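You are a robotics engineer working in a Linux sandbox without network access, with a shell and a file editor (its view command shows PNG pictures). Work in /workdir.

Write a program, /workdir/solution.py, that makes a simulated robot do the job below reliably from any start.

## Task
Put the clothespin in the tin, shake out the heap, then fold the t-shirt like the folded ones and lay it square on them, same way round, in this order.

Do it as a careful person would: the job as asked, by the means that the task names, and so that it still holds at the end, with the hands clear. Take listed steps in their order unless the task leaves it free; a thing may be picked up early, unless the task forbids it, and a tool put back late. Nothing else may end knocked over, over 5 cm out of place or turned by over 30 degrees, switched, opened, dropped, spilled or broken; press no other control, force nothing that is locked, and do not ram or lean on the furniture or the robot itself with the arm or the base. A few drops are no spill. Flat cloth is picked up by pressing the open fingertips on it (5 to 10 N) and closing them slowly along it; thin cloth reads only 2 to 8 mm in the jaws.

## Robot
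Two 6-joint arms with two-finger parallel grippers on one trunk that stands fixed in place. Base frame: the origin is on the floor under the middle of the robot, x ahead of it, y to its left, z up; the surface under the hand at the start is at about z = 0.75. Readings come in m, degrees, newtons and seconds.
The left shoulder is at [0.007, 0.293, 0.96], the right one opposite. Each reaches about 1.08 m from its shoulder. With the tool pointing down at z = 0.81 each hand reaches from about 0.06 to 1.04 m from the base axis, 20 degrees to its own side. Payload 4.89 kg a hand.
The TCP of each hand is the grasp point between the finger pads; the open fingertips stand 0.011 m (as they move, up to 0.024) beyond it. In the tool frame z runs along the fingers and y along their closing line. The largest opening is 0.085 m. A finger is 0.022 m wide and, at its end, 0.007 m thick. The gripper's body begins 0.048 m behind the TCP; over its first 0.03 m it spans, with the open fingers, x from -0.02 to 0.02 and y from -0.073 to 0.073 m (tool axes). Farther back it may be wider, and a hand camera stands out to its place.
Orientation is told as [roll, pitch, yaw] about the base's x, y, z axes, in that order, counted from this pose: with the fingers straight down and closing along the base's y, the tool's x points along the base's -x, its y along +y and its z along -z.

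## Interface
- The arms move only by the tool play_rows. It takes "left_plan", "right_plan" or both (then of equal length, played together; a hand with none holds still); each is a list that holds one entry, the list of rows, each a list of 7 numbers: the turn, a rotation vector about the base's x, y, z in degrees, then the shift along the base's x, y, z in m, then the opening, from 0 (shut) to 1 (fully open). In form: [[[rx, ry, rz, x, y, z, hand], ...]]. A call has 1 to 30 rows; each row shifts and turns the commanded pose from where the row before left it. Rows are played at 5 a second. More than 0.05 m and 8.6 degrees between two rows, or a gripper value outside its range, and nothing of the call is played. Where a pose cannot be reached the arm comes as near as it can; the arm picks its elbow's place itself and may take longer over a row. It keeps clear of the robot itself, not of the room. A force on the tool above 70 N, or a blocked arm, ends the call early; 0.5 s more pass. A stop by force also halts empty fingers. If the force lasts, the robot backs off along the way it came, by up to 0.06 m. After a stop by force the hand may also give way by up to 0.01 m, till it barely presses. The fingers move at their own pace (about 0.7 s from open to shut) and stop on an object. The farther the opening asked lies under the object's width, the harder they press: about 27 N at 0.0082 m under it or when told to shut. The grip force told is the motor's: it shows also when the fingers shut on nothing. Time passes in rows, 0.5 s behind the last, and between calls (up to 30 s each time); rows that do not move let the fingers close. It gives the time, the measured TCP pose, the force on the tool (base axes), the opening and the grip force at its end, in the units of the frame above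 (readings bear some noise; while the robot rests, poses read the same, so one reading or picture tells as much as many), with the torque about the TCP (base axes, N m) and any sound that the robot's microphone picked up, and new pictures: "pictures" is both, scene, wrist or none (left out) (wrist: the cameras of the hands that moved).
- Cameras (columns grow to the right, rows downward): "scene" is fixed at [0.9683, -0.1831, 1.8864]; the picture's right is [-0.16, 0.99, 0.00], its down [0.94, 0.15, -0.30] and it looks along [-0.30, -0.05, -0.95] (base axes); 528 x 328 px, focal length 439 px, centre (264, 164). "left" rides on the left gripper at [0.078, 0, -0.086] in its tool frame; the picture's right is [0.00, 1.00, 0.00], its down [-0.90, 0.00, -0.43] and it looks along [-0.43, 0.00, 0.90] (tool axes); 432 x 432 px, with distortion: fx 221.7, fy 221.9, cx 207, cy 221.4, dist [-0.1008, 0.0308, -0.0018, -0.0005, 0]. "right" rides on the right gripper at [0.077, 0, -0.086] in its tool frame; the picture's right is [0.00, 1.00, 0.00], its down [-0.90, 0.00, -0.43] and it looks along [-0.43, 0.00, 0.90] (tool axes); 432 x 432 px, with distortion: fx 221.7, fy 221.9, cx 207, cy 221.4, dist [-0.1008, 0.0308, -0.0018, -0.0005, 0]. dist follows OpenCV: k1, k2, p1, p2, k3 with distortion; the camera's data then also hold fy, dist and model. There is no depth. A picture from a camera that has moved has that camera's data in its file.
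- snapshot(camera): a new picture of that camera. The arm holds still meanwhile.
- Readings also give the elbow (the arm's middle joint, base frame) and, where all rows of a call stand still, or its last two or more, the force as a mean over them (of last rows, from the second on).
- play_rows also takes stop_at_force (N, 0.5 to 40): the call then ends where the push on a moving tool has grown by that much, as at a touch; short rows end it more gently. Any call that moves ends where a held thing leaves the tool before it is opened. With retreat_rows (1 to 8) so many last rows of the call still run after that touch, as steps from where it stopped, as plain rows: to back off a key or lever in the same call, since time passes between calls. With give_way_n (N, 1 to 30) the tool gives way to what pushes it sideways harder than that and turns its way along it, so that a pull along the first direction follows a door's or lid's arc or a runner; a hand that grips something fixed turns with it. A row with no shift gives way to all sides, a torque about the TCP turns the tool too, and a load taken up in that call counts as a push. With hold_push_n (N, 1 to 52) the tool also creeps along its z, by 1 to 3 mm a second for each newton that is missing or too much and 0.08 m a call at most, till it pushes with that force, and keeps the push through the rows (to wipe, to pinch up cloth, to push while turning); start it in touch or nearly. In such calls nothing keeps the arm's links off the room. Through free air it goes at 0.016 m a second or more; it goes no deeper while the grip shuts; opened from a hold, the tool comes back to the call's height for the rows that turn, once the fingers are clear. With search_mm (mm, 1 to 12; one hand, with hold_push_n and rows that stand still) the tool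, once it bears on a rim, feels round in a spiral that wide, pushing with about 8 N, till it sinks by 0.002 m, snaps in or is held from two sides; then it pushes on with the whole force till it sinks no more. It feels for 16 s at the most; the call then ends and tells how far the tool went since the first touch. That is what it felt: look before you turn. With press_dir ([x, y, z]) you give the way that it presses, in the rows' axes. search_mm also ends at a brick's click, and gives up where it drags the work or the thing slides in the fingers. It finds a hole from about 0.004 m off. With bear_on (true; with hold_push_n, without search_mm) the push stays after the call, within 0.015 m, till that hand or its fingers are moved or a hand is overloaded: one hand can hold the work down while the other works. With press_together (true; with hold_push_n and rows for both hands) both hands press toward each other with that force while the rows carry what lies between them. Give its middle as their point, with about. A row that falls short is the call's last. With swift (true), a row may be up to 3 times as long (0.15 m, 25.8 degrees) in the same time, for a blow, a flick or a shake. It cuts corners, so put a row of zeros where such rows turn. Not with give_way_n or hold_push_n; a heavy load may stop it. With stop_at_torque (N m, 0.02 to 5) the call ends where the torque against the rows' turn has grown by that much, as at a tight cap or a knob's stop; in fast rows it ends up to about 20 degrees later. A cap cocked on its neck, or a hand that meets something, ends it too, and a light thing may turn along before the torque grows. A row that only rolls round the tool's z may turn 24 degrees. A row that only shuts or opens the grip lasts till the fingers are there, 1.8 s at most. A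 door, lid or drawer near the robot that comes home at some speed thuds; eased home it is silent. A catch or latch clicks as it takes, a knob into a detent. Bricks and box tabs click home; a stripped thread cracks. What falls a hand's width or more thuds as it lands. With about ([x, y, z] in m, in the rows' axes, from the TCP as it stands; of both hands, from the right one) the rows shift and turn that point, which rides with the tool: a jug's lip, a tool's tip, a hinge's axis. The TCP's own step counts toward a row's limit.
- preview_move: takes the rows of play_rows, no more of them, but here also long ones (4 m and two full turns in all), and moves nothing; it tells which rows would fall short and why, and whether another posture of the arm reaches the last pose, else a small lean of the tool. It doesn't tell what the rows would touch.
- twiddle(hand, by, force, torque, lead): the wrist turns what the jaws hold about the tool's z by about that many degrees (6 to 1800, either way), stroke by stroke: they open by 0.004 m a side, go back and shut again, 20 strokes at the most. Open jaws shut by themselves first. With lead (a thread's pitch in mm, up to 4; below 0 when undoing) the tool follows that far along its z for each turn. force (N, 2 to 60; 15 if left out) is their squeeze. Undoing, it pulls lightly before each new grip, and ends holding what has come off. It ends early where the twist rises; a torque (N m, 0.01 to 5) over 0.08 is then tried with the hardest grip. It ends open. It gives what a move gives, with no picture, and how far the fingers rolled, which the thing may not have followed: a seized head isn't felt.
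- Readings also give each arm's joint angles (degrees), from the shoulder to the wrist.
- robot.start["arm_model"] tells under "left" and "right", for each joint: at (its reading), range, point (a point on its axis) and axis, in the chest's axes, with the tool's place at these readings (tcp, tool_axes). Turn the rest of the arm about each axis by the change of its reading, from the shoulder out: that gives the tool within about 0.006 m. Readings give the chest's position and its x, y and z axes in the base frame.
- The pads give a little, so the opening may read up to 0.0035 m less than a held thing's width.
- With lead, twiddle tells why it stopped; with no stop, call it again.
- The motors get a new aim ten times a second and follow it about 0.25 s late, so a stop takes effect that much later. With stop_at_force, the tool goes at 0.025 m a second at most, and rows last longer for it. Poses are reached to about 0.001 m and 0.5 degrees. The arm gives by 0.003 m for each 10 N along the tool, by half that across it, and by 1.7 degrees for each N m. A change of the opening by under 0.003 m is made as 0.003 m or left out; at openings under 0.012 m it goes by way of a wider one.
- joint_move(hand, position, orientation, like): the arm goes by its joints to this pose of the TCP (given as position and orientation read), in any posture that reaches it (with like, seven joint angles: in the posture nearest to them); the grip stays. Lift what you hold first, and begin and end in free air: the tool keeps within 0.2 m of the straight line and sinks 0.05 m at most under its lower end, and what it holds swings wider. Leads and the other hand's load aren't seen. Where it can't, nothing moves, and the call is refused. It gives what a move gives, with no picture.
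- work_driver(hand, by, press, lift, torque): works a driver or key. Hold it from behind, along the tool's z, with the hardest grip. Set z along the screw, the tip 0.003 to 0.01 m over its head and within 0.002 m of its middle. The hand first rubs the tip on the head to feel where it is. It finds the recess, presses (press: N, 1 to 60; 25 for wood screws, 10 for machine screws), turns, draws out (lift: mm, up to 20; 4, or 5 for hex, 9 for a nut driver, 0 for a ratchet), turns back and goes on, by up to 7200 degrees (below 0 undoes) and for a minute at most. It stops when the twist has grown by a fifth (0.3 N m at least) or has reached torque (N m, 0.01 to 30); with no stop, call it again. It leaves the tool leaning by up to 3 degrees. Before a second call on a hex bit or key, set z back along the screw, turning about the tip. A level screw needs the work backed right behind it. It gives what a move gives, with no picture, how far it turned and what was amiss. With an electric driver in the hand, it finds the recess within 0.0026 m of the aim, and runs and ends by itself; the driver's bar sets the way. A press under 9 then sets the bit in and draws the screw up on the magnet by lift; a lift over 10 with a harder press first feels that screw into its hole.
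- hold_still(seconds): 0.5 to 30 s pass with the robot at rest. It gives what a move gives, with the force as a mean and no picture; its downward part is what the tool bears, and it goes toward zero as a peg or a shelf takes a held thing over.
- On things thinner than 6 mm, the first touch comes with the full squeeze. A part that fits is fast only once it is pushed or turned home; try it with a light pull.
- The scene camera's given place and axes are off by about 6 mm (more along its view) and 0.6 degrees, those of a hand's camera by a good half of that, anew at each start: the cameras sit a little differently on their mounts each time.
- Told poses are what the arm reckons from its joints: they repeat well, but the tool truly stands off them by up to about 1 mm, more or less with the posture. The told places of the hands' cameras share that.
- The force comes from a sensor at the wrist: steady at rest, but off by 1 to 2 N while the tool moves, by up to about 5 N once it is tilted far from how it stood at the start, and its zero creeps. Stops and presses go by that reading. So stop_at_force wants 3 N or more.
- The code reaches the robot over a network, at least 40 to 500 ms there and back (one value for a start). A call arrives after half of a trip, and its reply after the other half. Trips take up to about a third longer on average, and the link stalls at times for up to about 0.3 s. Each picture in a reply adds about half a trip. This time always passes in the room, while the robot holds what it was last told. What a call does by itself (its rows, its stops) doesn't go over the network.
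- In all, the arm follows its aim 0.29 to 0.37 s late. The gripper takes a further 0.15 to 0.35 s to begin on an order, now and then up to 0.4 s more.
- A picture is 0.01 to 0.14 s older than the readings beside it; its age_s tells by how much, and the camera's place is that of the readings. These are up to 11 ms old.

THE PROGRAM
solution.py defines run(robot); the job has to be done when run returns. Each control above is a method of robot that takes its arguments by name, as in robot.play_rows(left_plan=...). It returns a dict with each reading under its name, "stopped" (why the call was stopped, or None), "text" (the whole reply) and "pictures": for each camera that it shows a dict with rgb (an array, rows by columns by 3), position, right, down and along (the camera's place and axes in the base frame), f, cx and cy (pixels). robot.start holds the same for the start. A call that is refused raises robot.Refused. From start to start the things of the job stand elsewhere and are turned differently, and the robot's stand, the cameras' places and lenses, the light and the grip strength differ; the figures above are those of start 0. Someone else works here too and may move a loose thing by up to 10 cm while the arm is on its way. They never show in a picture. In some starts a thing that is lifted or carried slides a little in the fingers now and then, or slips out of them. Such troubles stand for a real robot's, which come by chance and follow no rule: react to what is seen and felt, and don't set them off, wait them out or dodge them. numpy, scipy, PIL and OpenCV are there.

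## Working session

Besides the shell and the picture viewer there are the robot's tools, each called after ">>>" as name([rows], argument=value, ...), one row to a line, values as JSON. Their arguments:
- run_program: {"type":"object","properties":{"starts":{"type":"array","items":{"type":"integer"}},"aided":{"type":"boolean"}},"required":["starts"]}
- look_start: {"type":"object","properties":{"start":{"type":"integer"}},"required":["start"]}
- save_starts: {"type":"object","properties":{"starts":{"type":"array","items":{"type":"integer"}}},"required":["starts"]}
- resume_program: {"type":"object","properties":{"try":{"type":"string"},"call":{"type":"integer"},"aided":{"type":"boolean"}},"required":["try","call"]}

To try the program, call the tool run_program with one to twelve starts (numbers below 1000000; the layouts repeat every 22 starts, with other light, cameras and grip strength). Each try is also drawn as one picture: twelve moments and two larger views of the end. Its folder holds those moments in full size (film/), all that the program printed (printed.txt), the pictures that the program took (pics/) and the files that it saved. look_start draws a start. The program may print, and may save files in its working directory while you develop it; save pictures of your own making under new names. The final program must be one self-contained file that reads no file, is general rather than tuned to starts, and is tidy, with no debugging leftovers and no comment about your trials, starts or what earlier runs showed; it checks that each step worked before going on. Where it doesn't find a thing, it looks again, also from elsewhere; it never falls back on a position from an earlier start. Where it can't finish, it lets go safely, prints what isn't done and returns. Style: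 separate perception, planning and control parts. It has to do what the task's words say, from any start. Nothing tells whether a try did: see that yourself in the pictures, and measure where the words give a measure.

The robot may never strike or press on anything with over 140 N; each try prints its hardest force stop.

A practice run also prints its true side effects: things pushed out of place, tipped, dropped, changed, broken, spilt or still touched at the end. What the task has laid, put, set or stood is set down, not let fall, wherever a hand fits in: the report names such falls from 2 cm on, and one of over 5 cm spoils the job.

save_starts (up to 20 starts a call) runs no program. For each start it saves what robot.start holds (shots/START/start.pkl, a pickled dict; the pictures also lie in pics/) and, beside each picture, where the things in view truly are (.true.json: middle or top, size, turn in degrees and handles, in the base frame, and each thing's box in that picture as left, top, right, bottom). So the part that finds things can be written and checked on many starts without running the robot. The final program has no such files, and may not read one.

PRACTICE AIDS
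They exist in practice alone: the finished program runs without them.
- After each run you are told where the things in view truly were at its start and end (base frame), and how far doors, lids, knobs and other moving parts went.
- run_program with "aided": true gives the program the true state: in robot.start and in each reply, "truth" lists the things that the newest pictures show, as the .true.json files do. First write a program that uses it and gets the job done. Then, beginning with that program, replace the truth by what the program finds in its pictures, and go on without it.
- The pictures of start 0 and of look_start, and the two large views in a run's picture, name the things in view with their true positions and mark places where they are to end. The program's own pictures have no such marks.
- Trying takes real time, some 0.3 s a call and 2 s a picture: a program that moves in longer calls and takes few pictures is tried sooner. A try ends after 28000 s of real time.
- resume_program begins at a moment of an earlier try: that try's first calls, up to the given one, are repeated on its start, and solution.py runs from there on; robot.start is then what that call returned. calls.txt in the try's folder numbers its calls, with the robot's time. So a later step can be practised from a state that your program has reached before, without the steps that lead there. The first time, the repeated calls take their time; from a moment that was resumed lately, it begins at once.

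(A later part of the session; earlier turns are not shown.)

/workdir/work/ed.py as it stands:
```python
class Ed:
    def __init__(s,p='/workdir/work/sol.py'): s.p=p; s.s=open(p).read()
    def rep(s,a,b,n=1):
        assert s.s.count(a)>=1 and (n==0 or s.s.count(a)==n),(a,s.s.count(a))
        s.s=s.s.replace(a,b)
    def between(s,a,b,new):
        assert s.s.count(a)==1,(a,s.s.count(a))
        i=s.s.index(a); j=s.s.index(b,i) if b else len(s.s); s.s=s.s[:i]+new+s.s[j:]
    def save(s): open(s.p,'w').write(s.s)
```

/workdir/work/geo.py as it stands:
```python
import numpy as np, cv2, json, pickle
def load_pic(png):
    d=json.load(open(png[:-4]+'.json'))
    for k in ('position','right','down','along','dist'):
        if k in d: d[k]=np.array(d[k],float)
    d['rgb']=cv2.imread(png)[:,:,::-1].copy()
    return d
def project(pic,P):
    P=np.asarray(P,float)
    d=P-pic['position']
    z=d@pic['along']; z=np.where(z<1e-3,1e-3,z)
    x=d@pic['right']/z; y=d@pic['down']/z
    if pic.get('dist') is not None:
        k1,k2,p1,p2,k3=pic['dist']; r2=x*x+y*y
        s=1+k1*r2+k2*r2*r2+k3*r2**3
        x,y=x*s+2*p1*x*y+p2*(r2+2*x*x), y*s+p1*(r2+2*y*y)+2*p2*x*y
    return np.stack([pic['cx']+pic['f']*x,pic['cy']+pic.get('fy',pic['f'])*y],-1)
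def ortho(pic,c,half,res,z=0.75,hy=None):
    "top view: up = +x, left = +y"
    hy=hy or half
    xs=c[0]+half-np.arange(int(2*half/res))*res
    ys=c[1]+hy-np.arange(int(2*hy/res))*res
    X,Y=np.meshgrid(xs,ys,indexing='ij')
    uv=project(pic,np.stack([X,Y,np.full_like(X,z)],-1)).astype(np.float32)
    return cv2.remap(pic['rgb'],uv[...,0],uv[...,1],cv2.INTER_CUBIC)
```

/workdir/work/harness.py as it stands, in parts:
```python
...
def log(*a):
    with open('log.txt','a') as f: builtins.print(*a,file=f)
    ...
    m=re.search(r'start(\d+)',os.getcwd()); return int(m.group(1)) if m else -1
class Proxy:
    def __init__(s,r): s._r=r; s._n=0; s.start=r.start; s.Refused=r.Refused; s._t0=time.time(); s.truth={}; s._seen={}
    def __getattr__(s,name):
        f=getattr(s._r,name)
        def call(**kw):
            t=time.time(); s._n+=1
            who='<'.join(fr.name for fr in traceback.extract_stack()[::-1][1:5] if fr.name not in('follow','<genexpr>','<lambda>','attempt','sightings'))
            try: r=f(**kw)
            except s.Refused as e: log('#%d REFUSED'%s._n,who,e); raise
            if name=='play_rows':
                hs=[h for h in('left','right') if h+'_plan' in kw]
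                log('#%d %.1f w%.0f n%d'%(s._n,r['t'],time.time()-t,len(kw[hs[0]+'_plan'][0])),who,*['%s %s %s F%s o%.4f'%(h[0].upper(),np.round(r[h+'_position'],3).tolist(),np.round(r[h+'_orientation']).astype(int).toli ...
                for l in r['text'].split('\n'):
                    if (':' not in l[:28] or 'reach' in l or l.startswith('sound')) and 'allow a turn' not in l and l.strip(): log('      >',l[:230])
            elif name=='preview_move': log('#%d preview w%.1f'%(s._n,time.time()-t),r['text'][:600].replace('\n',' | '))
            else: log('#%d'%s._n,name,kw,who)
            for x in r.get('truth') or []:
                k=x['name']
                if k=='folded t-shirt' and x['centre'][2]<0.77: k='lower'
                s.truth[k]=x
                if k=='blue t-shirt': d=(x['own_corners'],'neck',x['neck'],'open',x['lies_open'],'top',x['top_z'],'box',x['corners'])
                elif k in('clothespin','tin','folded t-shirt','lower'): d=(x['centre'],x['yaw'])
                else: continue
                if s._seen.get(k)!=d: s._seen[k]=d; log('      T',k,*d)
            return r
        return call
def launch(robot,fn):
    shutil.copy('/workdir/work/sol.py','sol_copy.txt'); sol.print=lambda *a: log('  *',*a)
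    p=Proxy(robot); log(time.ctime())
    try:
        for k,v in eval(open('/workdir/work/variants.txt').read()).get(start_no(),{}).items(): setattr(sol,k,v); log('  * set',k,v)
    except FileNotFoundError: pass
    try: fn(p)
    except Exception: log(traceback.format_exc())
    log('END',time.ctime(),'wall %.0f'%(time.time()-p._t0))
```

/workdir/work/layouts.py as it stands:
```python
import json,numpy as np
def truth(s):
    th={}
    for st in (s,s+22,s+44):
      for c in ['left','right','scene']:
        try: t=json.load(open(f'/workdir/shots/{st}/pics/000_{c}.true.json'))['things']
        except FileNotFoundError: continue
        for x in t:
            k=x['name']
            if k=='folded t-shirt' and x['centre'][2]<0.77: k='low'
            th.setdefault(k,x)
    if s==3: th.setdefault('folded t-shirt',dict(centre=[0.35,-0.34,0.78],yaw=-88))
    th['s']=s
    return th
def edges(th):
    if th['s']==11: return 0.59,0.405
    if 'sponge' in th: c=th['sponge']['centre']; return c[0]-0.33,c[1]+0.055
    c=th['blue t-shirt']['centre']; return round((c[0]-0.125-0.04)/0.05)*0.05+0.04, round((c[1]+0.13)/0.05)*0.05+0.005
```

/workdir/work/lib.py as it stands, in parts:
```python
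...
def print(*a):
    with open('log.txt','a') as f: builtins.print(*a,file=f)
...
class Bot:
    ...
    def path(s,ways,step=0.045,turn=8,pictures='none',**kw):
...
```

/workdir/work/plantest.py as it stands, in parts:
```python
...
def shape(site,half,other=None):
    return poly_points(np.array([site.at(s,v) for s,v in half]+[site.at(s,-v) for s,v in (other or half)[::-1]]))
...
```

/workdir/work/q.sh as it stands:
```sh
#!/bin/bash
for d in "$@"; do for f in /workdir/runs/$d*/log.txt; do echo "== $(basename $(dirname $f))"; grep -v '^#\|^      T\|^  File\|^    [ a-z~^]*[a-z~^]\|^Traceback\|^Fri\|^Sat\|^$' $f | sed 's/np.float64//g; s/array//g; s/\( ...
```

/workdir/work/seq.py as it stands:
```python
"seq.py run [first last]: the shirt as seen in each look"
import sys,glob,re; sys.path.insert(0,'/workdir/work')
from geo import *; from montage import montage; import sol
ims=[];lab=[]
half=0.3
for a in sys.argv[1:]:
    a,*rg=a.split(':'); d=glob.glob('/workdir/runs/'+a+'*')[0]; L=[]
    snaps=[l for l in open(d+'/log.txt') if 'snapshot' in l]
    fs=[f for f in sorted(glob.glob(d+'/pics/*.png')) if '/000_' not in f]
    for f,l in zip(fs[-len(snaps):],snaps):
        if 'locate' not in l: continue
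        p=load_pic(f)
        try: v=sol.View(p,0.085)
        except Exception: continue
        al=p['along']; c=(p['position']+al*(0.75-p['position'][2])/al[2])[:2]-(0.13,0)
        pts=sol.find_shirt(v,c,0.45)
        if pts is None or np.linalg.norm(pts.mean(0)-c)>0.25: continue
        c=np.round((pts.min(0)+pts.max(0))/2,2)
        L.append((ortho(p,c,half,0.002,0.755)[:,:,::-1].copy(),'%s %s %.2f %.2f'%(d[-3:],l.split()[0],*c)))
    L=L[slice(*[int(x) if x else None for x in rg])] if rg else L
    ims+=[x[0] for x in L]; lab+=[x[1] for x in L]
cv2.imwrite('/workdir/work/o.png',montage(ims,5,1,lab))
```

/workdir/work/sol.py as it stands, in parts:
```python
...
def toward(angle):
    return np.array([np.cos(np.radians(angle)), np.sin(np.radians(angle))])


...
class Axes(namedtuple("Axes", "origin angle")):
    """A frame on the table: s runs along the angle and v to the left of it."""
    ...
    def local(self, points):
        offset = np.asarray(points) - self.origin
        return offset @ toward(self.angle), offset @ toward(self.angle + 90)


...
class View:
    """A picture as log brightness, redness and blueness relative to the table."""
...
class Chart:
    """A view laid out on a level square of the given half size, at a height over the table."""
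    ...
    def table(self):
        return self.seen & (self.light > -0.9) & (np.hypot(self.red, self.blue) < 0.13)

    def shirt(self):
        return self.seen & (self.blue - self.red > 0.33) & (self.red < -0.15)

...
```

View /workdir/work/o.png

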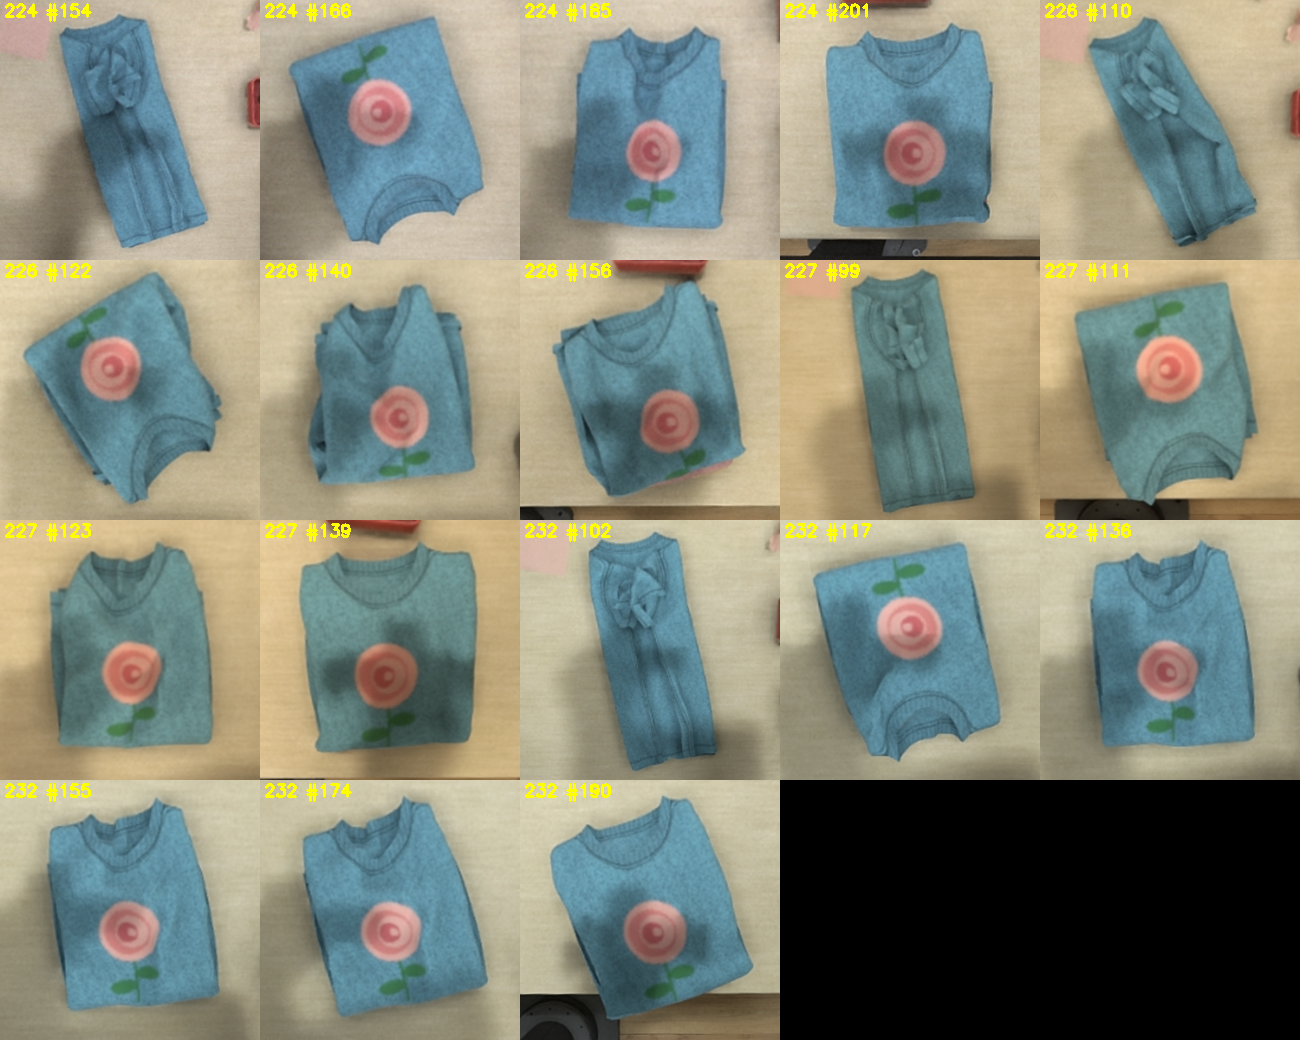

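```bash
cd /workdir/work && python3 - <<'EOF'
from ed import Ed
e=Ed('harness.py')
e.rep("            t=time.time(); s._n+=1\n","            t=time.time(); s._n+=1\n            if s._n>CAP[0]: raise Cap()\n")
e.rep("class Proxy:","CAP=[300]\nclass Cap(BaseException): pass\nclass Proxy:")
e.rep("    except Exception: log(traceback.format_exc())","    except Cap: log('  * CAPPED')\n    except Exception: log(traceback.format_exc())")
e.save()
EOF
cat > lg.sh <<'EOF'
#!/bin/bash
# lg.sh run first last [T pattern]
awk -v a=$2 -v b=$3 '/^#[0-9]+/{n=substr($1,2)+0} n>=a&&n<=b' /workdir/runs/$1*/log.txt | grep -v 'preview w[0-9.]* every row' | sed 's/np.float64//g; s/array//g; s/\(\.[0-9][0-9][0-9][0-9]\)[0-9]*/\1/g; s/, /,/g; s/ w[0-9]* n/ n/' | awk -v p="${4:-NONE}" '!/^      T/ || $0 ~ p' | cut -c1-${W:-230}
EOF
chmod +x lg.sh; ./lg.sh 048_start222 38 75; echo; ./lg.sh 048_start232 118 199 'T (folded|lower)' | grep 'push\|T ' | cut -c1-150 | head -40
```

```text
#39 58.5 n4 travel<look<look L [0.712,0.314,1.175] [0,7,0] F[-0.4,0.8,0.3] o0.0853 R [0.52,-0.3,1.061] [0,0,0] F[0.6,0.5,0.7] o0.0853 
#40 snapshot {'camera': 'left'} view<look<look<locate
  * area 0.0293 hem None
#43 64.5 n9 travel<pinch<hang_and_lay L [0.75,0.361,0.852] [0,0,-87] F[-0.8,0.0,0.2] o0.0520 R [0.553,0.244,0.854] [0,10,-56] F[0.5,0.7,0.4] o0.0515 
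#44 snapshot {'camera': 'left'} view<pinch<hang_and_lay
  * trouble: the cloth is no longer where it was
#45 67.0 n4 let_go<fold L [0.75,0.361,0.922] [0,0,-87] F[-0.3,-0.1,0.0] o0.0400 R [0.554,0.244,0.922] [0,10,-56] F[1.2,0.4,-0.3] o0.0395 
#47 71.0 n8 travel<look<look L [0.713,0.314,1.174] [0,7,0] F[0.2,0.8,0.0] o0.0853 R [0.52,-0.3,1.06] [0,0,0] F[-0.2,1.2,0.1] o0.0848 
#48 snapshot {'camera': 'left'} view<look<look<locate
  * area 0.0293 hem None
#51 76.3 n9 travel<pinch<hang_and_lay L [0.748,0.362,0.852] [0,0,-88] F[-0.1,0.6,-0.3] o0.0528 R [0.554,0.246,0.854] [0,10,-59] F[0.1,0.6,0.9] o0.0525 
#52 snapshot {'camera': 'left'} view<pinch<hang_and_lay
  * trouble: the cloth is no longer where it was
#53 78.8 n4 let_go<fold L [0.749,0.362,0.922] [0,0,-88] F[-0.7,1.0,0.4] o0.0408 R [0.554,0.246,0.922] [0,10,-59] F[0.3,0.6,-0.5] o0.0403 
#55 81.8 n8 travel<look<look L [0.712,0.313,1.176] [0,7,0] F[-0.4,-0.1,-0.4] o0.0853 R [0.52,-0.299,1.06] [0,0,0] F[0.3,0.1,0.3] o0.0853 
#56 snapshot {'camera': 'left'} view<look<look<locate
  * area 0.0293 hem None
#59 87.5 n9 travel<pinch<hang_and_lay L [0.613,0.377,0.855] [0,35,27] F[0.0,-0.4,0.7] o0.0525 R [0.555,0.246,0.854] [0,10,-60] F[0.6,0.0,0.2] o0.0525 
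#60 snapshot {'camera': 'left'} view<pinch<hang_and_lay
#61 snapshot {'camera': 'right'} view<pinch<hang_and_lay
#62 90.8 n4 draw<pinch<hang_and_lay L [0.614,0.373,0.781] [-2,35,26] F[-0.8,-5.2,19.4] o0.0556 R [0.554,0.246,0.776] [0,10,-60] F[0.4,0.7,5.3] o0.0528 
#63 93.1 n3 draw<pinch<hang_and_lay L [0.627,0.354,0.787] [0,35,27] F[-0.5,2.3,10.3] o0.0031 R [0.577,0.259,0.78] [0,10,-60] F[1.1,0.1,5.3] o0.0031 
#64 98.4 n19 draw<hang_and_lay<open_out L [0.67,-0.01,1.203] [-4,3,-5] F[0.2,0.3,-0.5] o0.0031 R [0.658,-0.146,1.203] [2,1,-5] F[0.1,0.5,-0.3] o0.0029 
#65 102.5 n5 pull_taut<hang_and_lay<open_out L [0.677,0.056,1.202] [-4,3,-5] F[0.0,-2.3,0.1] o0.0031 R [0.652,-0.213,1.203] [2,1,-5] F[1.1,3.2,-0.3] o0.0029 STOP stopped in row 2 (left hand): the force on the tool changed by as mu
      > stopped in row 2 (left hand): the force on the tool changed by as much as was asked; the commanded pose now lies on the row's line,as far along as the tool got
#66 104.7 n1 draw<pull_taut<hang_and_lay L [0.675,0.045,1.204] [-4,3,-5] F[-0.2,0.5,-0.4] o0.0031 R [0.653,-0.203,1.204] [1,1,-5] F[1.2,0.6,0.1] o0.0029 
#67 111.1 n17 shake<hang_and_lay<open_out L [0.676,0.045,1.203] [-4,3,-6] F[-0.6,-0.7,-0.6] o0.0031 R [0.653,-0.202,1.203] [1,1,-5] F[0.5,0.7,0.6] o0.0029 
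#68 115.2 n15 draw<hang_and_lay<open_out L [0.892,0.026,0.794] [0,-2,-5] F[-1.5,-0.8,0.8] o0.0031 R [0.872,-0.221,0.794] [0,0,-5] F[-0.1,0.4,0.3] o0.0029 
#69 117.6 n6 draw<hang_and_lay<open_out L [0.919,0.024,0.892] [-4,-11,-5] F[-0.7,-0.1,-0.2] o0.0393 R [0.901,-0.223,0.893] [0,0,-5] F[0.3,0.4,-0.4] o0.0387 
#71 121.9 n9 travel<look<look L [0.52,0.466,1.061] [0,0,0] F[-0.8,0.1,-0.1] o0.0853 R [0.751,-0.107,1.182] [3,1,0] F[0.9,-0.1,-0.1] o0.0853 
#72 snapshot {'camera': 'right'} view<look<look<locate
#74 125.3 n2 travel<look<look L [0.52,0.495,1.061] [0,0,0] F[-0.5,-0.4,0.9] o0.0853 R [0.726,-0.131,1.298] [8,-9,0] F[-0.3,0.8,-0.3] o0.0853 
#75 snapshot {'camera': 'right'} view<look<look<locate
  * area 0.0729 hem Axes(origin=([ 0.903,-0.105]),angle=174)
  * body Box(centre=([ 0.836,-0.055]),angle=(110.0932),length=(0.3954),width=(0.3109)) 0.5927 False

#128 231.7 n8 travel<approach<push L [0.52,0.299,1.06] [0,0,0] F[-0.2,0.4,-0.4] o0.0853 R [0.517,-0.694,0.869] [0,-25,95] F[-0.6,-1.0,-0.9] o0.0845 
#129 236.6 n3 push<shift_pile<line_up R [0.515,-0.674,0.77] [0,-25,95] F[-0.9,-0.8,-0.1] o0.0845 
#130 240.3 n14 draw<push<shift_pile R [0.51,-0.608,0.869] [0,-25,95] F[-0.8,-0.3,-0.9] o0.0845 
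      T folded t-shirt [0.492,-0.464,0.781] -81.0
      T lower [0.494,-0.465,0.76] -84.0
#147 281.8 n8 travel<approach<push L [0.52,0.3,1.06] [0,0,0] F[0.1,0.6,-0.7] o0.0853 R [0.517,-0.614,0.87] [0,-25,100] F[0.7,-0.9,-0.8] o0.0833 
#148 286.8 n3 push<shift_pile<line_up R [0.514,-0.594,0.769] [0,-25,100] F[-0.6,-1.2,-0.3] o0.0833 
#149 289.8 n11 draw<push<shift_pile R [0.509,-0.569,0.869] [0,-25,101] F[0.1,-1.2,-1.2] o0.0833 
      T folded t-shirt [0.479,-0.427,0.781] -75.0
      T lower [0.48,-0.427,0.76] -78.0
#166 332.7 n10 travel<approach<push L [0.52,0.3,1.06] [0,0,0] F[-0.1,0.0,-0.7] o0.0833 R [0.52,-0.572,0.87] [0,-25,106] F[0.0,-1.8,0.0] o0.0833 
#167 337.7 n3 push<shift_pile<line_up R [0.513,-0.555,0.769] [0,-25,106] F[-0.2,-1.3,0.2] o0.0833 
#168 341.6 n15 draw<push<shift_pile R [0.496,-0.492,0.87] [0,-25,106] F[-0.1,-0.9,-0.6] o0.0833 
      T folded t-shirt [0.452,-0.354,0.781] -70.0
      T lower [0.452,-0.357,0.76] -73.0
#192 373.7 n7 travel<approach<push L [0.52,0.349,1.061] [0,0,0] F[-0.2,0.5,-0.5] o0.0853 R [0.438,-0.197,0.869] [0,-25,-86] F[-0.3,0.2,0.8] o0.0848 
#193 378.7 n3 push<shift_pile<restore_pile R [0.44,-0.218,0.77] [0,-25,-85] F[0.4,0.0,1.3] o0.0848 
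#194 383.1 n18 draw<push<shift_pile R [0.493,-0.391,0.869] [0,-25,-85] F[1.0,0.2,0.6] o0.0848 
      T folded t-shirt [0.487,-0.535,0.781] -79.0
      T lower [0.49,-0.52,0.76] -73.0
```

```bash
cd /workdir/work && ./q.sh 048_start229 | grep -v "stopped in row" | sed 's/centre=//; s/angle=//; s/length=//; s/width=//; s/origin=//' | cut -c1-130 | sed -n 33,48p; ./lg.sh 048_start224 36 62 | cut -c1-330
```

```text
  * packet Box(([ 0.496, -0.053]), (9.669), (0.230), (0.208)) 0.959 0.008 0.694
  * misfit 0.026
  * packet Box(([ 0.502, -0.063]), (93.141), (0.220), (0.220)) 0.943 0.006 1.212
  * misfit 0.222
  * packet Box(([ 0.485, -0.055]), (22.875), (0.217), (0.235)) 0.871 0.008 1.816
  * trouble: the t-shirt is not folded neatly
  * packet Box(([ 0.484, -0.054]), (23.429), (0.218), (0.235)) 0.864 0.007 1.837
  * trouble: the t-shirt is not folded neatly
  * trouble: the t-shirt is not folded neatly
  * area 0.025 hem None
  * area 0.107 hem Axes(([0.52 , 0.277]), 16)
  * body Box(([0.666, 0.33 ]), (16.417), (0.352), (0.304)) 0.994 False
  * area 0.128 hem Axes(([0.463, 0.271]), 12)
  * body Box(([0.653, 0.32 ]), (13.514), (0.404), (0.312)) 1.016 True
  * area 0.124 hem Axes(([0.849, 0.272]), 170)
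  * body Box(([0.66 , 0.306]), (169.128), (0.400), (0.305)) 1.018 False
#36 55.9 n3 travel<look<look L [0.581,0.356,1.155] [0,7,0] F[-0.2,-0.2,-0.4] o0.0853 R [0.52,-0.301,1.06] [0,0,0] F[-0.2,-0.4,0.0] o0.0853 
#37 snapshot {'camera': 'left'} view<look<look<survey
#39 59.1 n4 travel<look<look L [0.368,0.602,1.174] [0,7,0] F[0.2,0.3,0.0] o0.0853 R [0.52,-0.3,1.06] [0,0,0] F[-0.6,0.0,-0.4] o0.0853 
#40 snapshot {'camera': 'left'} view<look<look<locate
  * area 0.0288 hem None
#41 preview w2.1 left hand would fall short: row 3 (row 3: the arm would meet the other arm; short by 0.044 m and 11.0 degrees; another posture of the arm reaches the last pose) | right hand would fall short: row 3,5 (row 3: the a
#42 preview w1.3 left hand would fall short: row 3 (row 3: the arm would meet the other arm; short by 0.051 m and 13.0 degrees; another posture of the arm reaches the last pose) | right hand would fall short: row 3,5 (row 3: the a
#43 preview w1.2 left hand would fall short: row 3 (row 3: the arm would meet the other arm; short by 0.045 m and 13.0 degrees; another posture of the arm reaches the last pose) | right hand would fall short: row 3,5 (row 3: the a
#44 preview w1.1 left hand would fall short: row 3 (row 3: the arm would meet the other arm; short by 0.05 m and 10.0 degrees; another posture of the arm reaches the last pose) | right hand would fall short: row 3,5 (row 3: the ar
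#45 preview w0.8 left hand would fall short: row 3 (row 3: the arm would meet the other arm; short by 0.036 m and 9.0 degrees; another posture of the arm reaches the last pose) | right hand would fall short: row 3 (row 3: the arm 
#46 preview w1.6 left hand would fall short: row 3 (row 3: the arm would meet the other arm; short by 0.044 m and 11.0 degrees; another posture of the arm reaches the last pose) | right hand would fall short: row 3,5 (row 3: the a
#47 preview w1.5 left hand would fall short: row 3 (row 3: the arm would meet the other arm; short by 0.051 m and 13.0 degrees; another posture of the arm reaches the last pose) | right hand would fall short: row 3,5 (row 3: the a
#48 preview w1.1 left hand would fall short: row 3 (row 3: the arm would meet the other arm; short by 0.045 m and 13.0 degrees; another posture of the arm reaches the last pose) | right hand would fall short: row 3,5 (row 3: the a
#49 preview w1.3 left hand would fall short: row 3 (row 3: the arm would meet the other arm; short by 0.05 m and 10.0 degrees; another posture of the arm reaches the last pose) | right hand would fall short: row 3,5 (row 3: the ar
#50 preview w1.0 left hand would fall short: row 3 (row 3: the arm would meet the other arm; short by 0.036 m and 9.0 degrees; another posture of the arm reaches the last pose) | right hand would fall short: row 3 (row 3: the arm 
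#51 preview w1.8 left hand would fall short: row 3 (row 3: the arm would meet the other arm; short by 0.044 m and 11.0 degrees; another posture of the arm reaches the last pose) | right hand would fall short: row 3,5 (row 3: the a
#52 preview w1.6 left hand would fall short: row 3 (row 3: the arm would meet the other arm; short by 0.051 m and 13.0 degrees; another posture of the arm reaches the last pose) | right hand would fall short: row 3,5 (row 3: the a
#53 preview w1.4 left hand would fall short: row 3 (row 3: the arm would meet the other arm; short by 0.045 m and 13.0 degrees; another posture of the arm reaches the last pose) | right hand would fall short: row 3,5 (row 3: the a
#54 preview w1.7 left hand would fall short: row 3 (row 3: the arm would meet the other arm; short by 0.05 m and 10.0 degrees; another posture of the arm reaches the last pose) | right hand would fall short: row 3,5 (row 3: the ar
#55 preview w1.1 left hand would fall short: row 3 (row 3: the arm would meet the other arm; short by 0.036 m and 9.0 degrees; another posture of the arm reaches the last pose) | right hand would fall short: row 3 (row 3: the arm 
#56 preview w2.1 left hand would fall short: row 3 (row 3: the arm would meet the other arm; short by 0.044 m and 11.0 degrees; another posture of the arm reaches the last pose) | right hand would fall short: row 3,5 (row 3: the a
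#57 preview w1.8 left hand would fall short: row 3 (row 3: the arm would meet the other arm; short by 0.051 m and 13.0 degrees; another posture of the arm reaches the last pose) | right hand would fall short: row 3,5 (row 3: the a
#58 preview w1.3 left hand would fall short: row 3 (row 3: the arm would meet the other arm; short by 0.045 m and 13.0 degrees; another posture of the arm reaches the last pose) | right hand would fall short: row 3,5 (row 3: the a
#59 preview w1.9 left hand would fall short: row 3 (row 3: the arm would meet the other arm; short by 0.05 m and 10.0 degrees; another posture of the arm reaches the last pose) | right hand would fall short: row 3,5 (row 3: the ar
#60 preview w1.5 left hand would fall short: row 3 (row 3: the arm would meet the other arm; short by 0.036 m and 9.0 degrees; another posture of the arm reaches the last pose) | right hand would fall short: row 3 (row 3: the arm 
#61 preview w2.0 left hand would fall short: row 3 (row 3: the arm would meet the other arm; short by 0.044 m and 11.0 degrees; another posture of the arm reaches the last pose) | right hand would fall short: row 3,5 (row 3: the a
#62 preview w1.7 left hand would fall short: row 3 (row 3: the arm would meet the other arm; short by 0.051 m and 13.0 degrees; another posture of the arm reaches the last pose) | right hand would fall short: row 3,5 (row 3: the a
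```

```bash
cd /workdir/work && python3 pk.py 048_start229:1:7 048_start230:1:6 && cp o.png o1.png && python3 seq.py 048_start226:2:8 && cp o.png o2.png && python3 - <<'EOF'
import cv2,glob,numpy as np
a=cv2.imread('o1.png'); b=cv2.imread('o2.png')
d='/workdir/runs/048_start222'
snaps=[l for l in open(d+'/log.txt') if 'snapshot' in l]
fs=[f for f in sorted(glob.glob(d+'/pics/*.png')) if '/000_' not in f]
k=[i for i,l in enumerate(snaps) if l.startswith('#44 ')][0]; print(fs[k],len(fs),len(snaps))
c=cv2.resize(cv2.imread(fs[k]),(300,300)); b=b[:300]; 
w=max(a.shape[1],b.shape[1]); pad=lambda x:np.pad(x,((0,0),(0,w-x.shape[1]),(0,0)))
a=pad(a); a[-300:,-300:]=c
cv2.imwrite('o.png',np.vstack([a,pad(b)]))
EOF
./lg.sh 048_start226 58 110 | grep -v 'snapshot\|travel<look' | cut -c1-250
```

```text
/workdir/runs/048_start222/pics/054_left.png 199 199
#60 99.8 n7 travel<pinch<hang_and_lay L [0.558,-0.072,0.851] [0,0,92] F[0.4,0.4,-0.9] o0.0451 R [0.561,-0.342,0.851] [0,0,92] F[-0.1,0.0,0.7] o0.0460 
#63 102.6 n4 draw<pinch<hang_and_lay L [0.559,-0.073,0.774] [0,0,92] F[0.5,0.5,5.6] o0.0456 R [0.56,-0.342,0.774] [0,0,92] F[-0.8,-0.5,5.3] o0.0464 
#64 104.8 n3 draw<pinch<hang_and_lay L [0.582,-0.073,0.777] [0,0,92] F[0.4,0.1,6.8] o0.0036 R [0.583,-0.341,0.776] [0,0,92] F[-1.7,0.4,5.7] o0.0032 
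#65 109.8 n16 draw<hang_and_lay<open_out L [0.751,-0.099,1.231] [-12,21,113] F[-1.1,0.4,0.6] o0.0036 R [0.86,-0.331,1.233] [-11,4,115] F[-0.3,0.2,-0.4] o0.0032 
#66 112.2 n4 pull_taut<hang_and_lay<open_out L [0.741,-0.077,1.231] [-12,21,113] F[1.2,-2.0,-0.1] o0.0036 R [0.87,-0.354,1.234] [-11,4,115] F[-1.4,1.5,0.0] o0.0032 STOP stopped in row 2 (left hand): the force on the tool changed b
      > right hand out of reach,approached as far as the arm can: row 2 (row 2: joint 3 at its end (1 is at the shoulder); short by 0.034 m and 0.0 degrees)
      > stopped in row 2 (left hand): the force on the tool changed by as much as was asked; the commanded pose now lies on the row's line,as far along as the tool got
#67 113.4 n1 draw<pull_taut<hang_and_lay L [0.746,-0.086,1.231] [-12,21,113] F[-0.2,0.7,1.0] o0.0036 R [0.866,-0.346,1.235] [-11,4,115] F[-1.0,-0.1,-0.6] o0.0032 
#68 116.6 n8 shake<hang_and_lay<open_out L [0.745,-0.086,1.231] [-12,21,113] F[1.0,-0.5,0.0] o0.0036 R [0.865,-0.346,1.234] [-13,4,114] F[-0.3,-0.3,-0.5] o0.0032 
#69 122.4 n20 draw<hang_and_lay<open_out L [0.5,-0.21,0.786] [-25,0,115] F[0.7,0.9,1.7] o0.0036 R [0.617,-0.463,0.785] [-25,0,115] F[-0.9,-0.2,0.0] o0.0032 
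#70 124.8 n6 draw<hang_and_lay<open_out L [0.472,-0.221,0.885] [-24,4,114] F[-0.7,0.8,0.5] o0.0336 R [0.59,-0.476,0.886] [-25,0,115] F[-0.7,-0.2,-0.3] o0.0331 
  * area 0.1330 hem Axes(origin=([ 0.55 ,-0.341]),angle=24)
  * body Box(centre=([ 0.732,-0.255]),angle=(23.8752),length=(0.4122),width=(0.3170)) 1.0178 False
#79 136.2 n7 travel<pinch<move_cloth L [0.775,-0.04,0.852] [0,0,24] F[0.0,0.4,-0.2] o0.0449 R [0.506,-0.201,0.852] [0,0,24] F[-0.1,0.2,-0.1] o0.0437 
#82 138.9 n4 draw<pinch<move_cloth L [0.776,-0.04,0.774] [-1,0,24] F[-0.5,0.8,5.4] o0.0451 R [0.507,-0.202,0.774] [0,0,24] F[-2.0,-0.4,8.2] o0.0439 
#83 141.2 n3 draw<pinch<move_cloth L [0.784,-0.059,0.777] [0,0,24] F[-0.7,2.1,5.8] o0.0036 R [0.515,-0.221,0.777] [0,0,24] F[-1.0,-0.6,6.5] o0.0040 
#84 144.3 n10 draw<move_cloth<fold_side L [0.836,-0.191,0.788] [-15,-16,26] F[0.3,1.0,2.0] o0.0036 R [0.548,-0.296,0.787] [30,0,24] F[-0.1,0.0,1.1] o0.0036 
#85 146.4 n6 draw<move_cloth<fold_side L [0.846,-0.215,0.885] [-23,-18,28] F[0.5,0.5,0.9] o0.0324 R [0.56,-0.323,0.886] [30,0,24] F[-0.5,0.7,0.9] o0.0304 
  * bulge -0.0012
#91 155.7 n9 travel<pinch<move_cloth L [0.521,0.3,1.06] [0,0,0] F[-0.6,1.2,-0.3] o0.0852 R [0.63,-0.456,0.851] [0,0,-156] F[-0.4,-0.3,0.5] o0.0432 
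#93 158.0 n4 draw<pinch<move_cloth R [0.63,-0.456,0.774] [0,0,-156] F[-0.8,-0.5,4.6] o0.0432 
#94 160.4 n3 draw<pinch<move_cloth R [0.621,-0.436,0.776] [0,0,-156] F[-0.7,0.7,4.7] o0.0029 
#95 162.6 n6 draw<move_cloth<fold_side R [0.586,-0.358,0.788] [30,0,-156] F[0.0,0.0,-0.4] o0.0029 
#96 164.8 n6 draw<move_cloth<fold_side R [0.574,-0.331,0.885] [30,0,-156] F[0.1,0.7,-0.9] o0.0295 
  * bulge 0.0950
#102 171.5 n5 travel<pinch<move_cloth L [0.519,0.316,1.06] [0,0,0] F[-0.5,0.1,0.1] o0.0852 R [0.879,-0.382,0.852] [0,0,24] F[-0.4,-0.3,0.3] o0.0449 
#104 173.8 n4 draw<pinch<move_cloth R [0.881,-0.382,0.775] [0,0,24] F[-1.3,-0.9,6.5] o0.0451 
#105 176.5 n3 draw<pinch<move_cloth R [0.872,-0.361,0.777] [0,0,24] F[-0.1,1.0,6.4] o0.0036 
#106 179.3 n9 draw<move_cloth<fold_side R [0.811,-0.224,0.787] [-30,0,24] F[-0.1,0.3,0.1] o0.0036 
#107 181.6 n6 draw<move_cloth<fold_side R [0.798,-0.196,0.886] [-30,0,24] F[0.4,0.5,-0.8] o0.0324 
  * bulge 0.0017
  * strip Box(centre=([ 0.728,-0.252]),angle=(26.7750),length=(0.4160),width=(0.1663)) 0.9831
```

View /workdir/work/o.png

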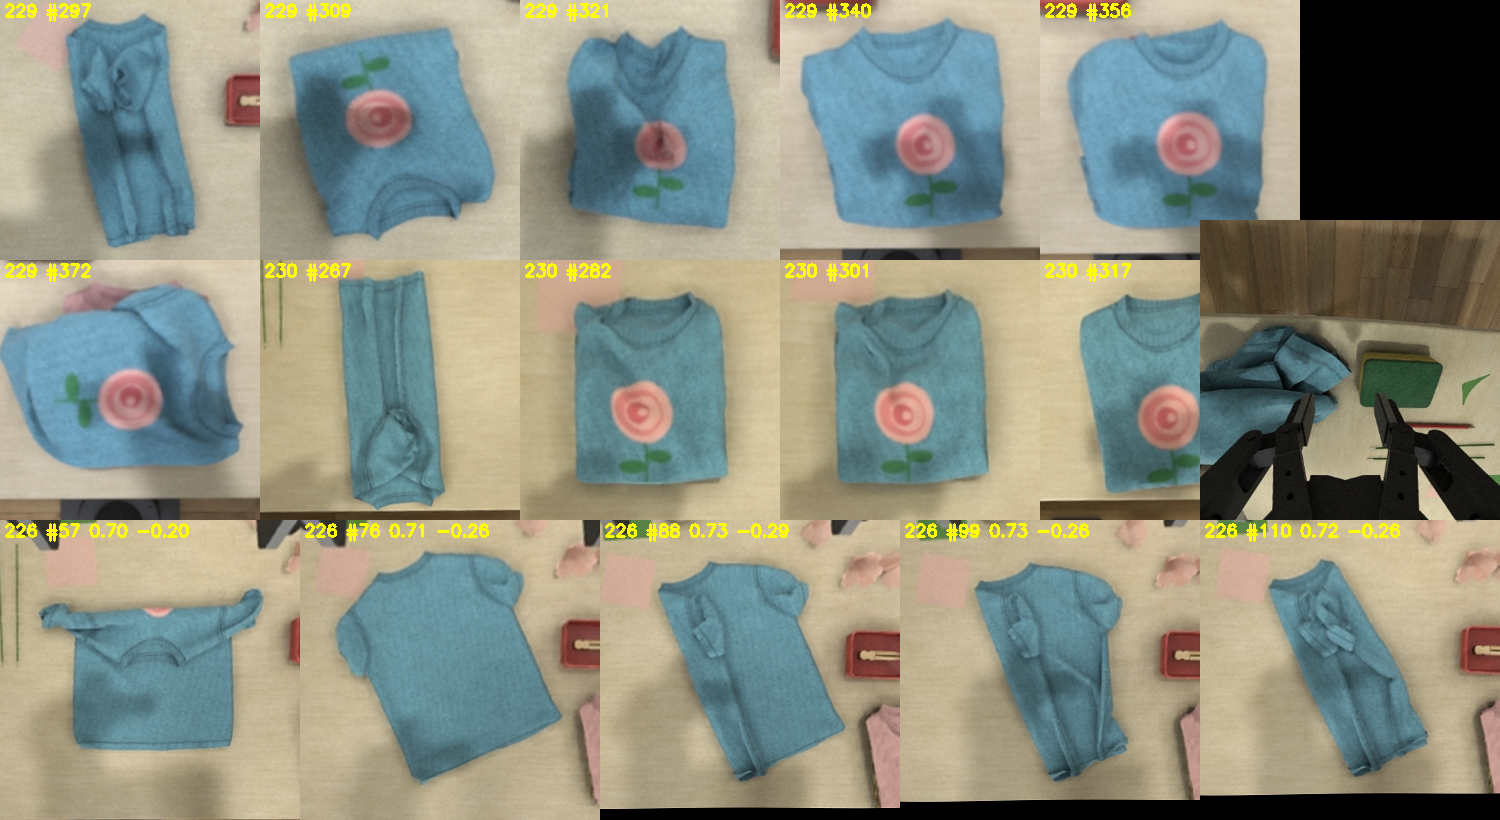

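```bash
cd /workdir/runs && grep -l 'left the tool' */log.txt | while read f; do grep '^#.*left the tool' $f | awk -v f=$(dirname $f) '{printf "%s %s %s ", f,$1,$5; for(i=1;i<=NF;i++) if($i ~ /^o0/) printf "%s ",$i; print ""}' | head -4; done; cd ../work; cat plantest.py | head -70; python3 - <<'EOF'
import sys; sys.path.insert(0,'/workdir/work')
from geo import *; import sol, numpy as np
p=load_pic('/workdir/runs/048_start222/pics/054_left.png'); v=sol.View(p,0.052)
pt=np.array([0.75,0.361])-0.026*sol.toward(3)
for hd in (3,):
  ch=sol.Chart(v,pt,0.09,0.002); s,w=sol.Axes(pt,hd).local(ch.xy)
  for s0 in np.arange(-0.01,0.085,0.008):
    m=(abs(w)<0.004)&(abs(s-s0)<0.004); print(round(s0,3),ch.seen[m].mean().round(2),ch.shirt()[m].mean().round(2),ch.table()[m].mean().round(2),ch.red[m].mean().round(2),ch.blue[m].mean().round(2),ch.light[m].mean().round(2))
EOF
```

```text
030_start118 #4 twist2<<module><run o0.0853 
038_start141 #5 slide<stack<st o0.0805 
041_start176 #129 draw<slide<line_up o0.0800 
041_start177 #129 draw<slide<line_up o0.0792 
041_start179 #125 draw<slide<line_up o0.0796 
041_start187 #13 carry<put_peg_in_tin o0.0000 
048_start224 #174 draw<slide<line_up o0.0800 
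048_start226 #47 draw<pinch<hang_and_lay o0.0029 o0.0019 
048_start227 #119 draw<slide<line_up o0.0800 
048_start229 #317 draw<slide<line_up o0.0792 
048_start230 #290 draw<slide<line_up o0.0795 
048_start232 #125 draw<slide<line_up o0.0800 
048_start232 #144 draw<slide<line_up o0.0805 
048_start232 #163 draw<slide<line_up o0.0775 
import sys; sys.path.insert(0,'/workdir/work')
import sol, pickle, numpy as np, time, cv2
from layouts import *
from clutter import things
from sol import *
np.set_printoptions(suppress=True,precision=2,linewidth=200)
def poly_points(P):
    lo=P.min(0)-0.01; n=((P.max(0)+0.01-lo)/0.003).astype(int)
    m=cv2.fillPoly(np.zeros(n,np.uint8),[np.round((P-lo)/0.003)[:,::-1].astype(np.int32)],1)
    return np.argwhere(m)*0.003+lo
fixed={}
for s in range(22):
    e=np.array(edges(truth(s)))
    for (n,_),o in things(s).items():
        if n not in('blue t-shirt','folded t-shirt','tin','peg tin','clothespin'): fixed[(n,tuple(np.round((o-e).mean(0),2)))]=o-e
def rect(t):
    a=Axes(np.array(t.get('centre',t.get('top'))[:2]),t['yaw']); l,w=t['size'][0]/2+0.003,t['size'][1]/2+0.003
    return np.array([a.at(l,w),a.at(l,-w),a.at(-l,-w),a.at(-l,w)])
def floorplan(s):
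    th=truth(s); e=np.array(edges(th)); f=Floorplan.__new__(Floorplan); c=e+[0.22,-0.5]
    t=np.arange(-0.65,0.65,0.004); xy=np.stack(np.meshgrid(c[0]+t,c[1]+t,indexing='ij'),-1)
    free=((xy[...,0]>e[0])&(xy[...,1]<e[1])&(xy[...,0]<e[0]+0.6)&(xy[...,1]>e[1]-1.25)).astype(np.uint8)
    th['folded t-shirt'].setdefault('size',[0.189,0.229])
    for o in [o+e for o in fixed.values()]+[rect(th['folded t-shirt']),rect(th['peg tin'])]:
        cv2.fillPoly(free,[np.round((o-xy[0,0])/0.004)[:,::-1].astype(np.int32)],0)
    room=cv2.distanceTransform(free,cv2.DIST_L2,5)*0.004
    f.xy,f.step=xy[::2,::2],0.008; f.crowding=(np.clip(1-room/0.035,0,1)**2)[::2,::2]; return f,th,e
v=View(pickle.load(open('/workdir/shots/8/start.pkl','rb'))['pictures']['left'],0.085); heap8=find_shirt(v,[0.5,0.25],0.3)
def heap(th):
    def ax(t): A,B=np.array(t['own_corners'])[2:,:2]; return Axes(B,heading(A-B))
    s,w=ax(truth(8)['blue t-shirt']).local(heap8); return ax(th['blue t-shirt']).at(s[:,None],w[:,None])
def shape(site,half,other=None):
    return poly_points(np.array([site.at(s,v) for s,v in half]+[site.at(s,-v) for s,v in (other or half)[::-1]]))
FLAT=[(0,0.16),(0.25,0.16),(0.245,0.185),(0.3,0.222),(0.385,0.16),(0.417,0.06)]; STRIP=[(0,0.087),(0.41,0.087),(0.422,0.06)]
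def first(p):
    for c,m in p: return m
def show(name,m):
    if not m: return name+':FAIL'
    return name+':'+'/'.join('%s%+.0f,l%.0f'%(h[0],wrap(heading(x.touch-x.shut)-x.grip.heading),np.hypot(*x.shut[4:6]))+',e%.0f'%np.hypot(*x.carry[:,4:6].T).max() for h,x in m.items())
def site_of(m,s):
    a,b=m['left'].carry[-1,:2],m['right'].carry[-1,:2]; ax=Axes((a+b)/2,heading(a-b)-90); return Axes(ax.at(-s),ax.angle)
if __name__=='__main__':
  for s in map(int,sys.argv[1:]) if len(sys.argv)>1 else range(22):
    t0=time.time(); f,th,e=floorplan(s); out=[]
    pts=heap(th); m=first(plan_hang_by_ends(pts,far_ends(pts),f))
    if not m:
        out.append(show('tug',first(plan_tug(pts,f)))); site=next(choose_sites(f,SLEEVE_OUTLINE,SLEEVE_SPOTS,0))
    else: site=site_of(m,0.22); out.append(show('L1',m))
    out.append('%s%+.0f'%(site.origin-e,site.angle))
    hem,*cs=find_hem(shape(site,[(0,0.16),(0.15,0.16),(0.22,0.22),(0.24,0.16)]))
    m=first(plan_hang_by_hem(hem,cs,False,f))
    if m: site=site_of(m,0.03); out.append(show('L2',m)+' far%.2f'%site.local(m['left'].carry[5,:2])[0])
    else: out.append('L2:FAIL'); site=next(choose_sites(f,FLAT_OUTLINE,FLAT_SPOTS,0))
    out.append('%s%+.0f'%(site.origin-e,site.angle))
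    for side in(1,-1): out.append(show('S%d'%side,first(plan_side_fold(shape(site,FLAT),site,side,0.085))))
    pts=shape(site,STRIP); out.append(show('X',first(plan_cross_fold(pts,fit_box(pts,site.angle),0.224))))
    T=th['folded t-shirt']; pile=Box(np.array(T['centre'][:2]),T['yaw']+90,0.229,0.189)
    pk=Box(site.at(0.075),site.angle+180,0.226,0.18)
    try:
        tu,dr=choose_stacking(f,pk,pile,0.042); D=distance(dr.centre,pile.centre); out.append('to%s D%.2f'%(tu.centre-e,D))
        out.append('tw:'+plan_twist(pk,tu)[0][0]); out.append(show('T',first(plan_stacking(tu,0,dr,0.042))))
        if D>0:
            for a,b in((pile,dr),(dr,pile)):
                h,p=plan_push(a,b); out.append('push:%s,%s,y%.0f'%(h[0],np.ptp(p[:,4:6],axis=0).round(),p[0,3]))
    except Trouble as t: out.append('FAIL '+str(t))
    P=th['clothespin'];N=th['peg tin']
    h,a,b=plan_peg(Box(np.array(P['centre'][:2]),P['yaw'],0,0),Box(np.array(N['top'][:2]),N['yaw'],0,0)); out.append('peg:%s,l%.0f'%(h[0],np.hypot(*a[4:6])))
    print(s,*out,'%.0fs'%(time.time()-t0),flush=True)
-0.01 1.0 1.0 0.0 -0.42 0.28 -0.27
-0.002 1.0 1.0 0.0 -0.42 0.28 -0.29
0.006 1.0 1.0 0.0 -0.42 0.29 -0.32
0.014 1.0 1.0 0.0 -0.42 0.29 -0.2
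0.022 1.0 1.0 0.0 -0.42 0.27 -0.19
0.03 1.0 0.5 0.06 -0.25 0.13 -0.85
0.038 1.0 0.0 1.0 -0.0 0.0 -0.47
0.046 1.0 0.0 0.88 0.01 -0.05 -0.65
0.054 1.0 0.31 0.0 -0.26 -0.26 -0.96
0.062 1.0 0.81 0.0 -0.54 -0.19 -0.96
0.07 1.0 0.94 0.0 -0.54 -0.19 -0.97
0.078 1.0 1.0 0.0 -0.59 -0.21 -0.99
```

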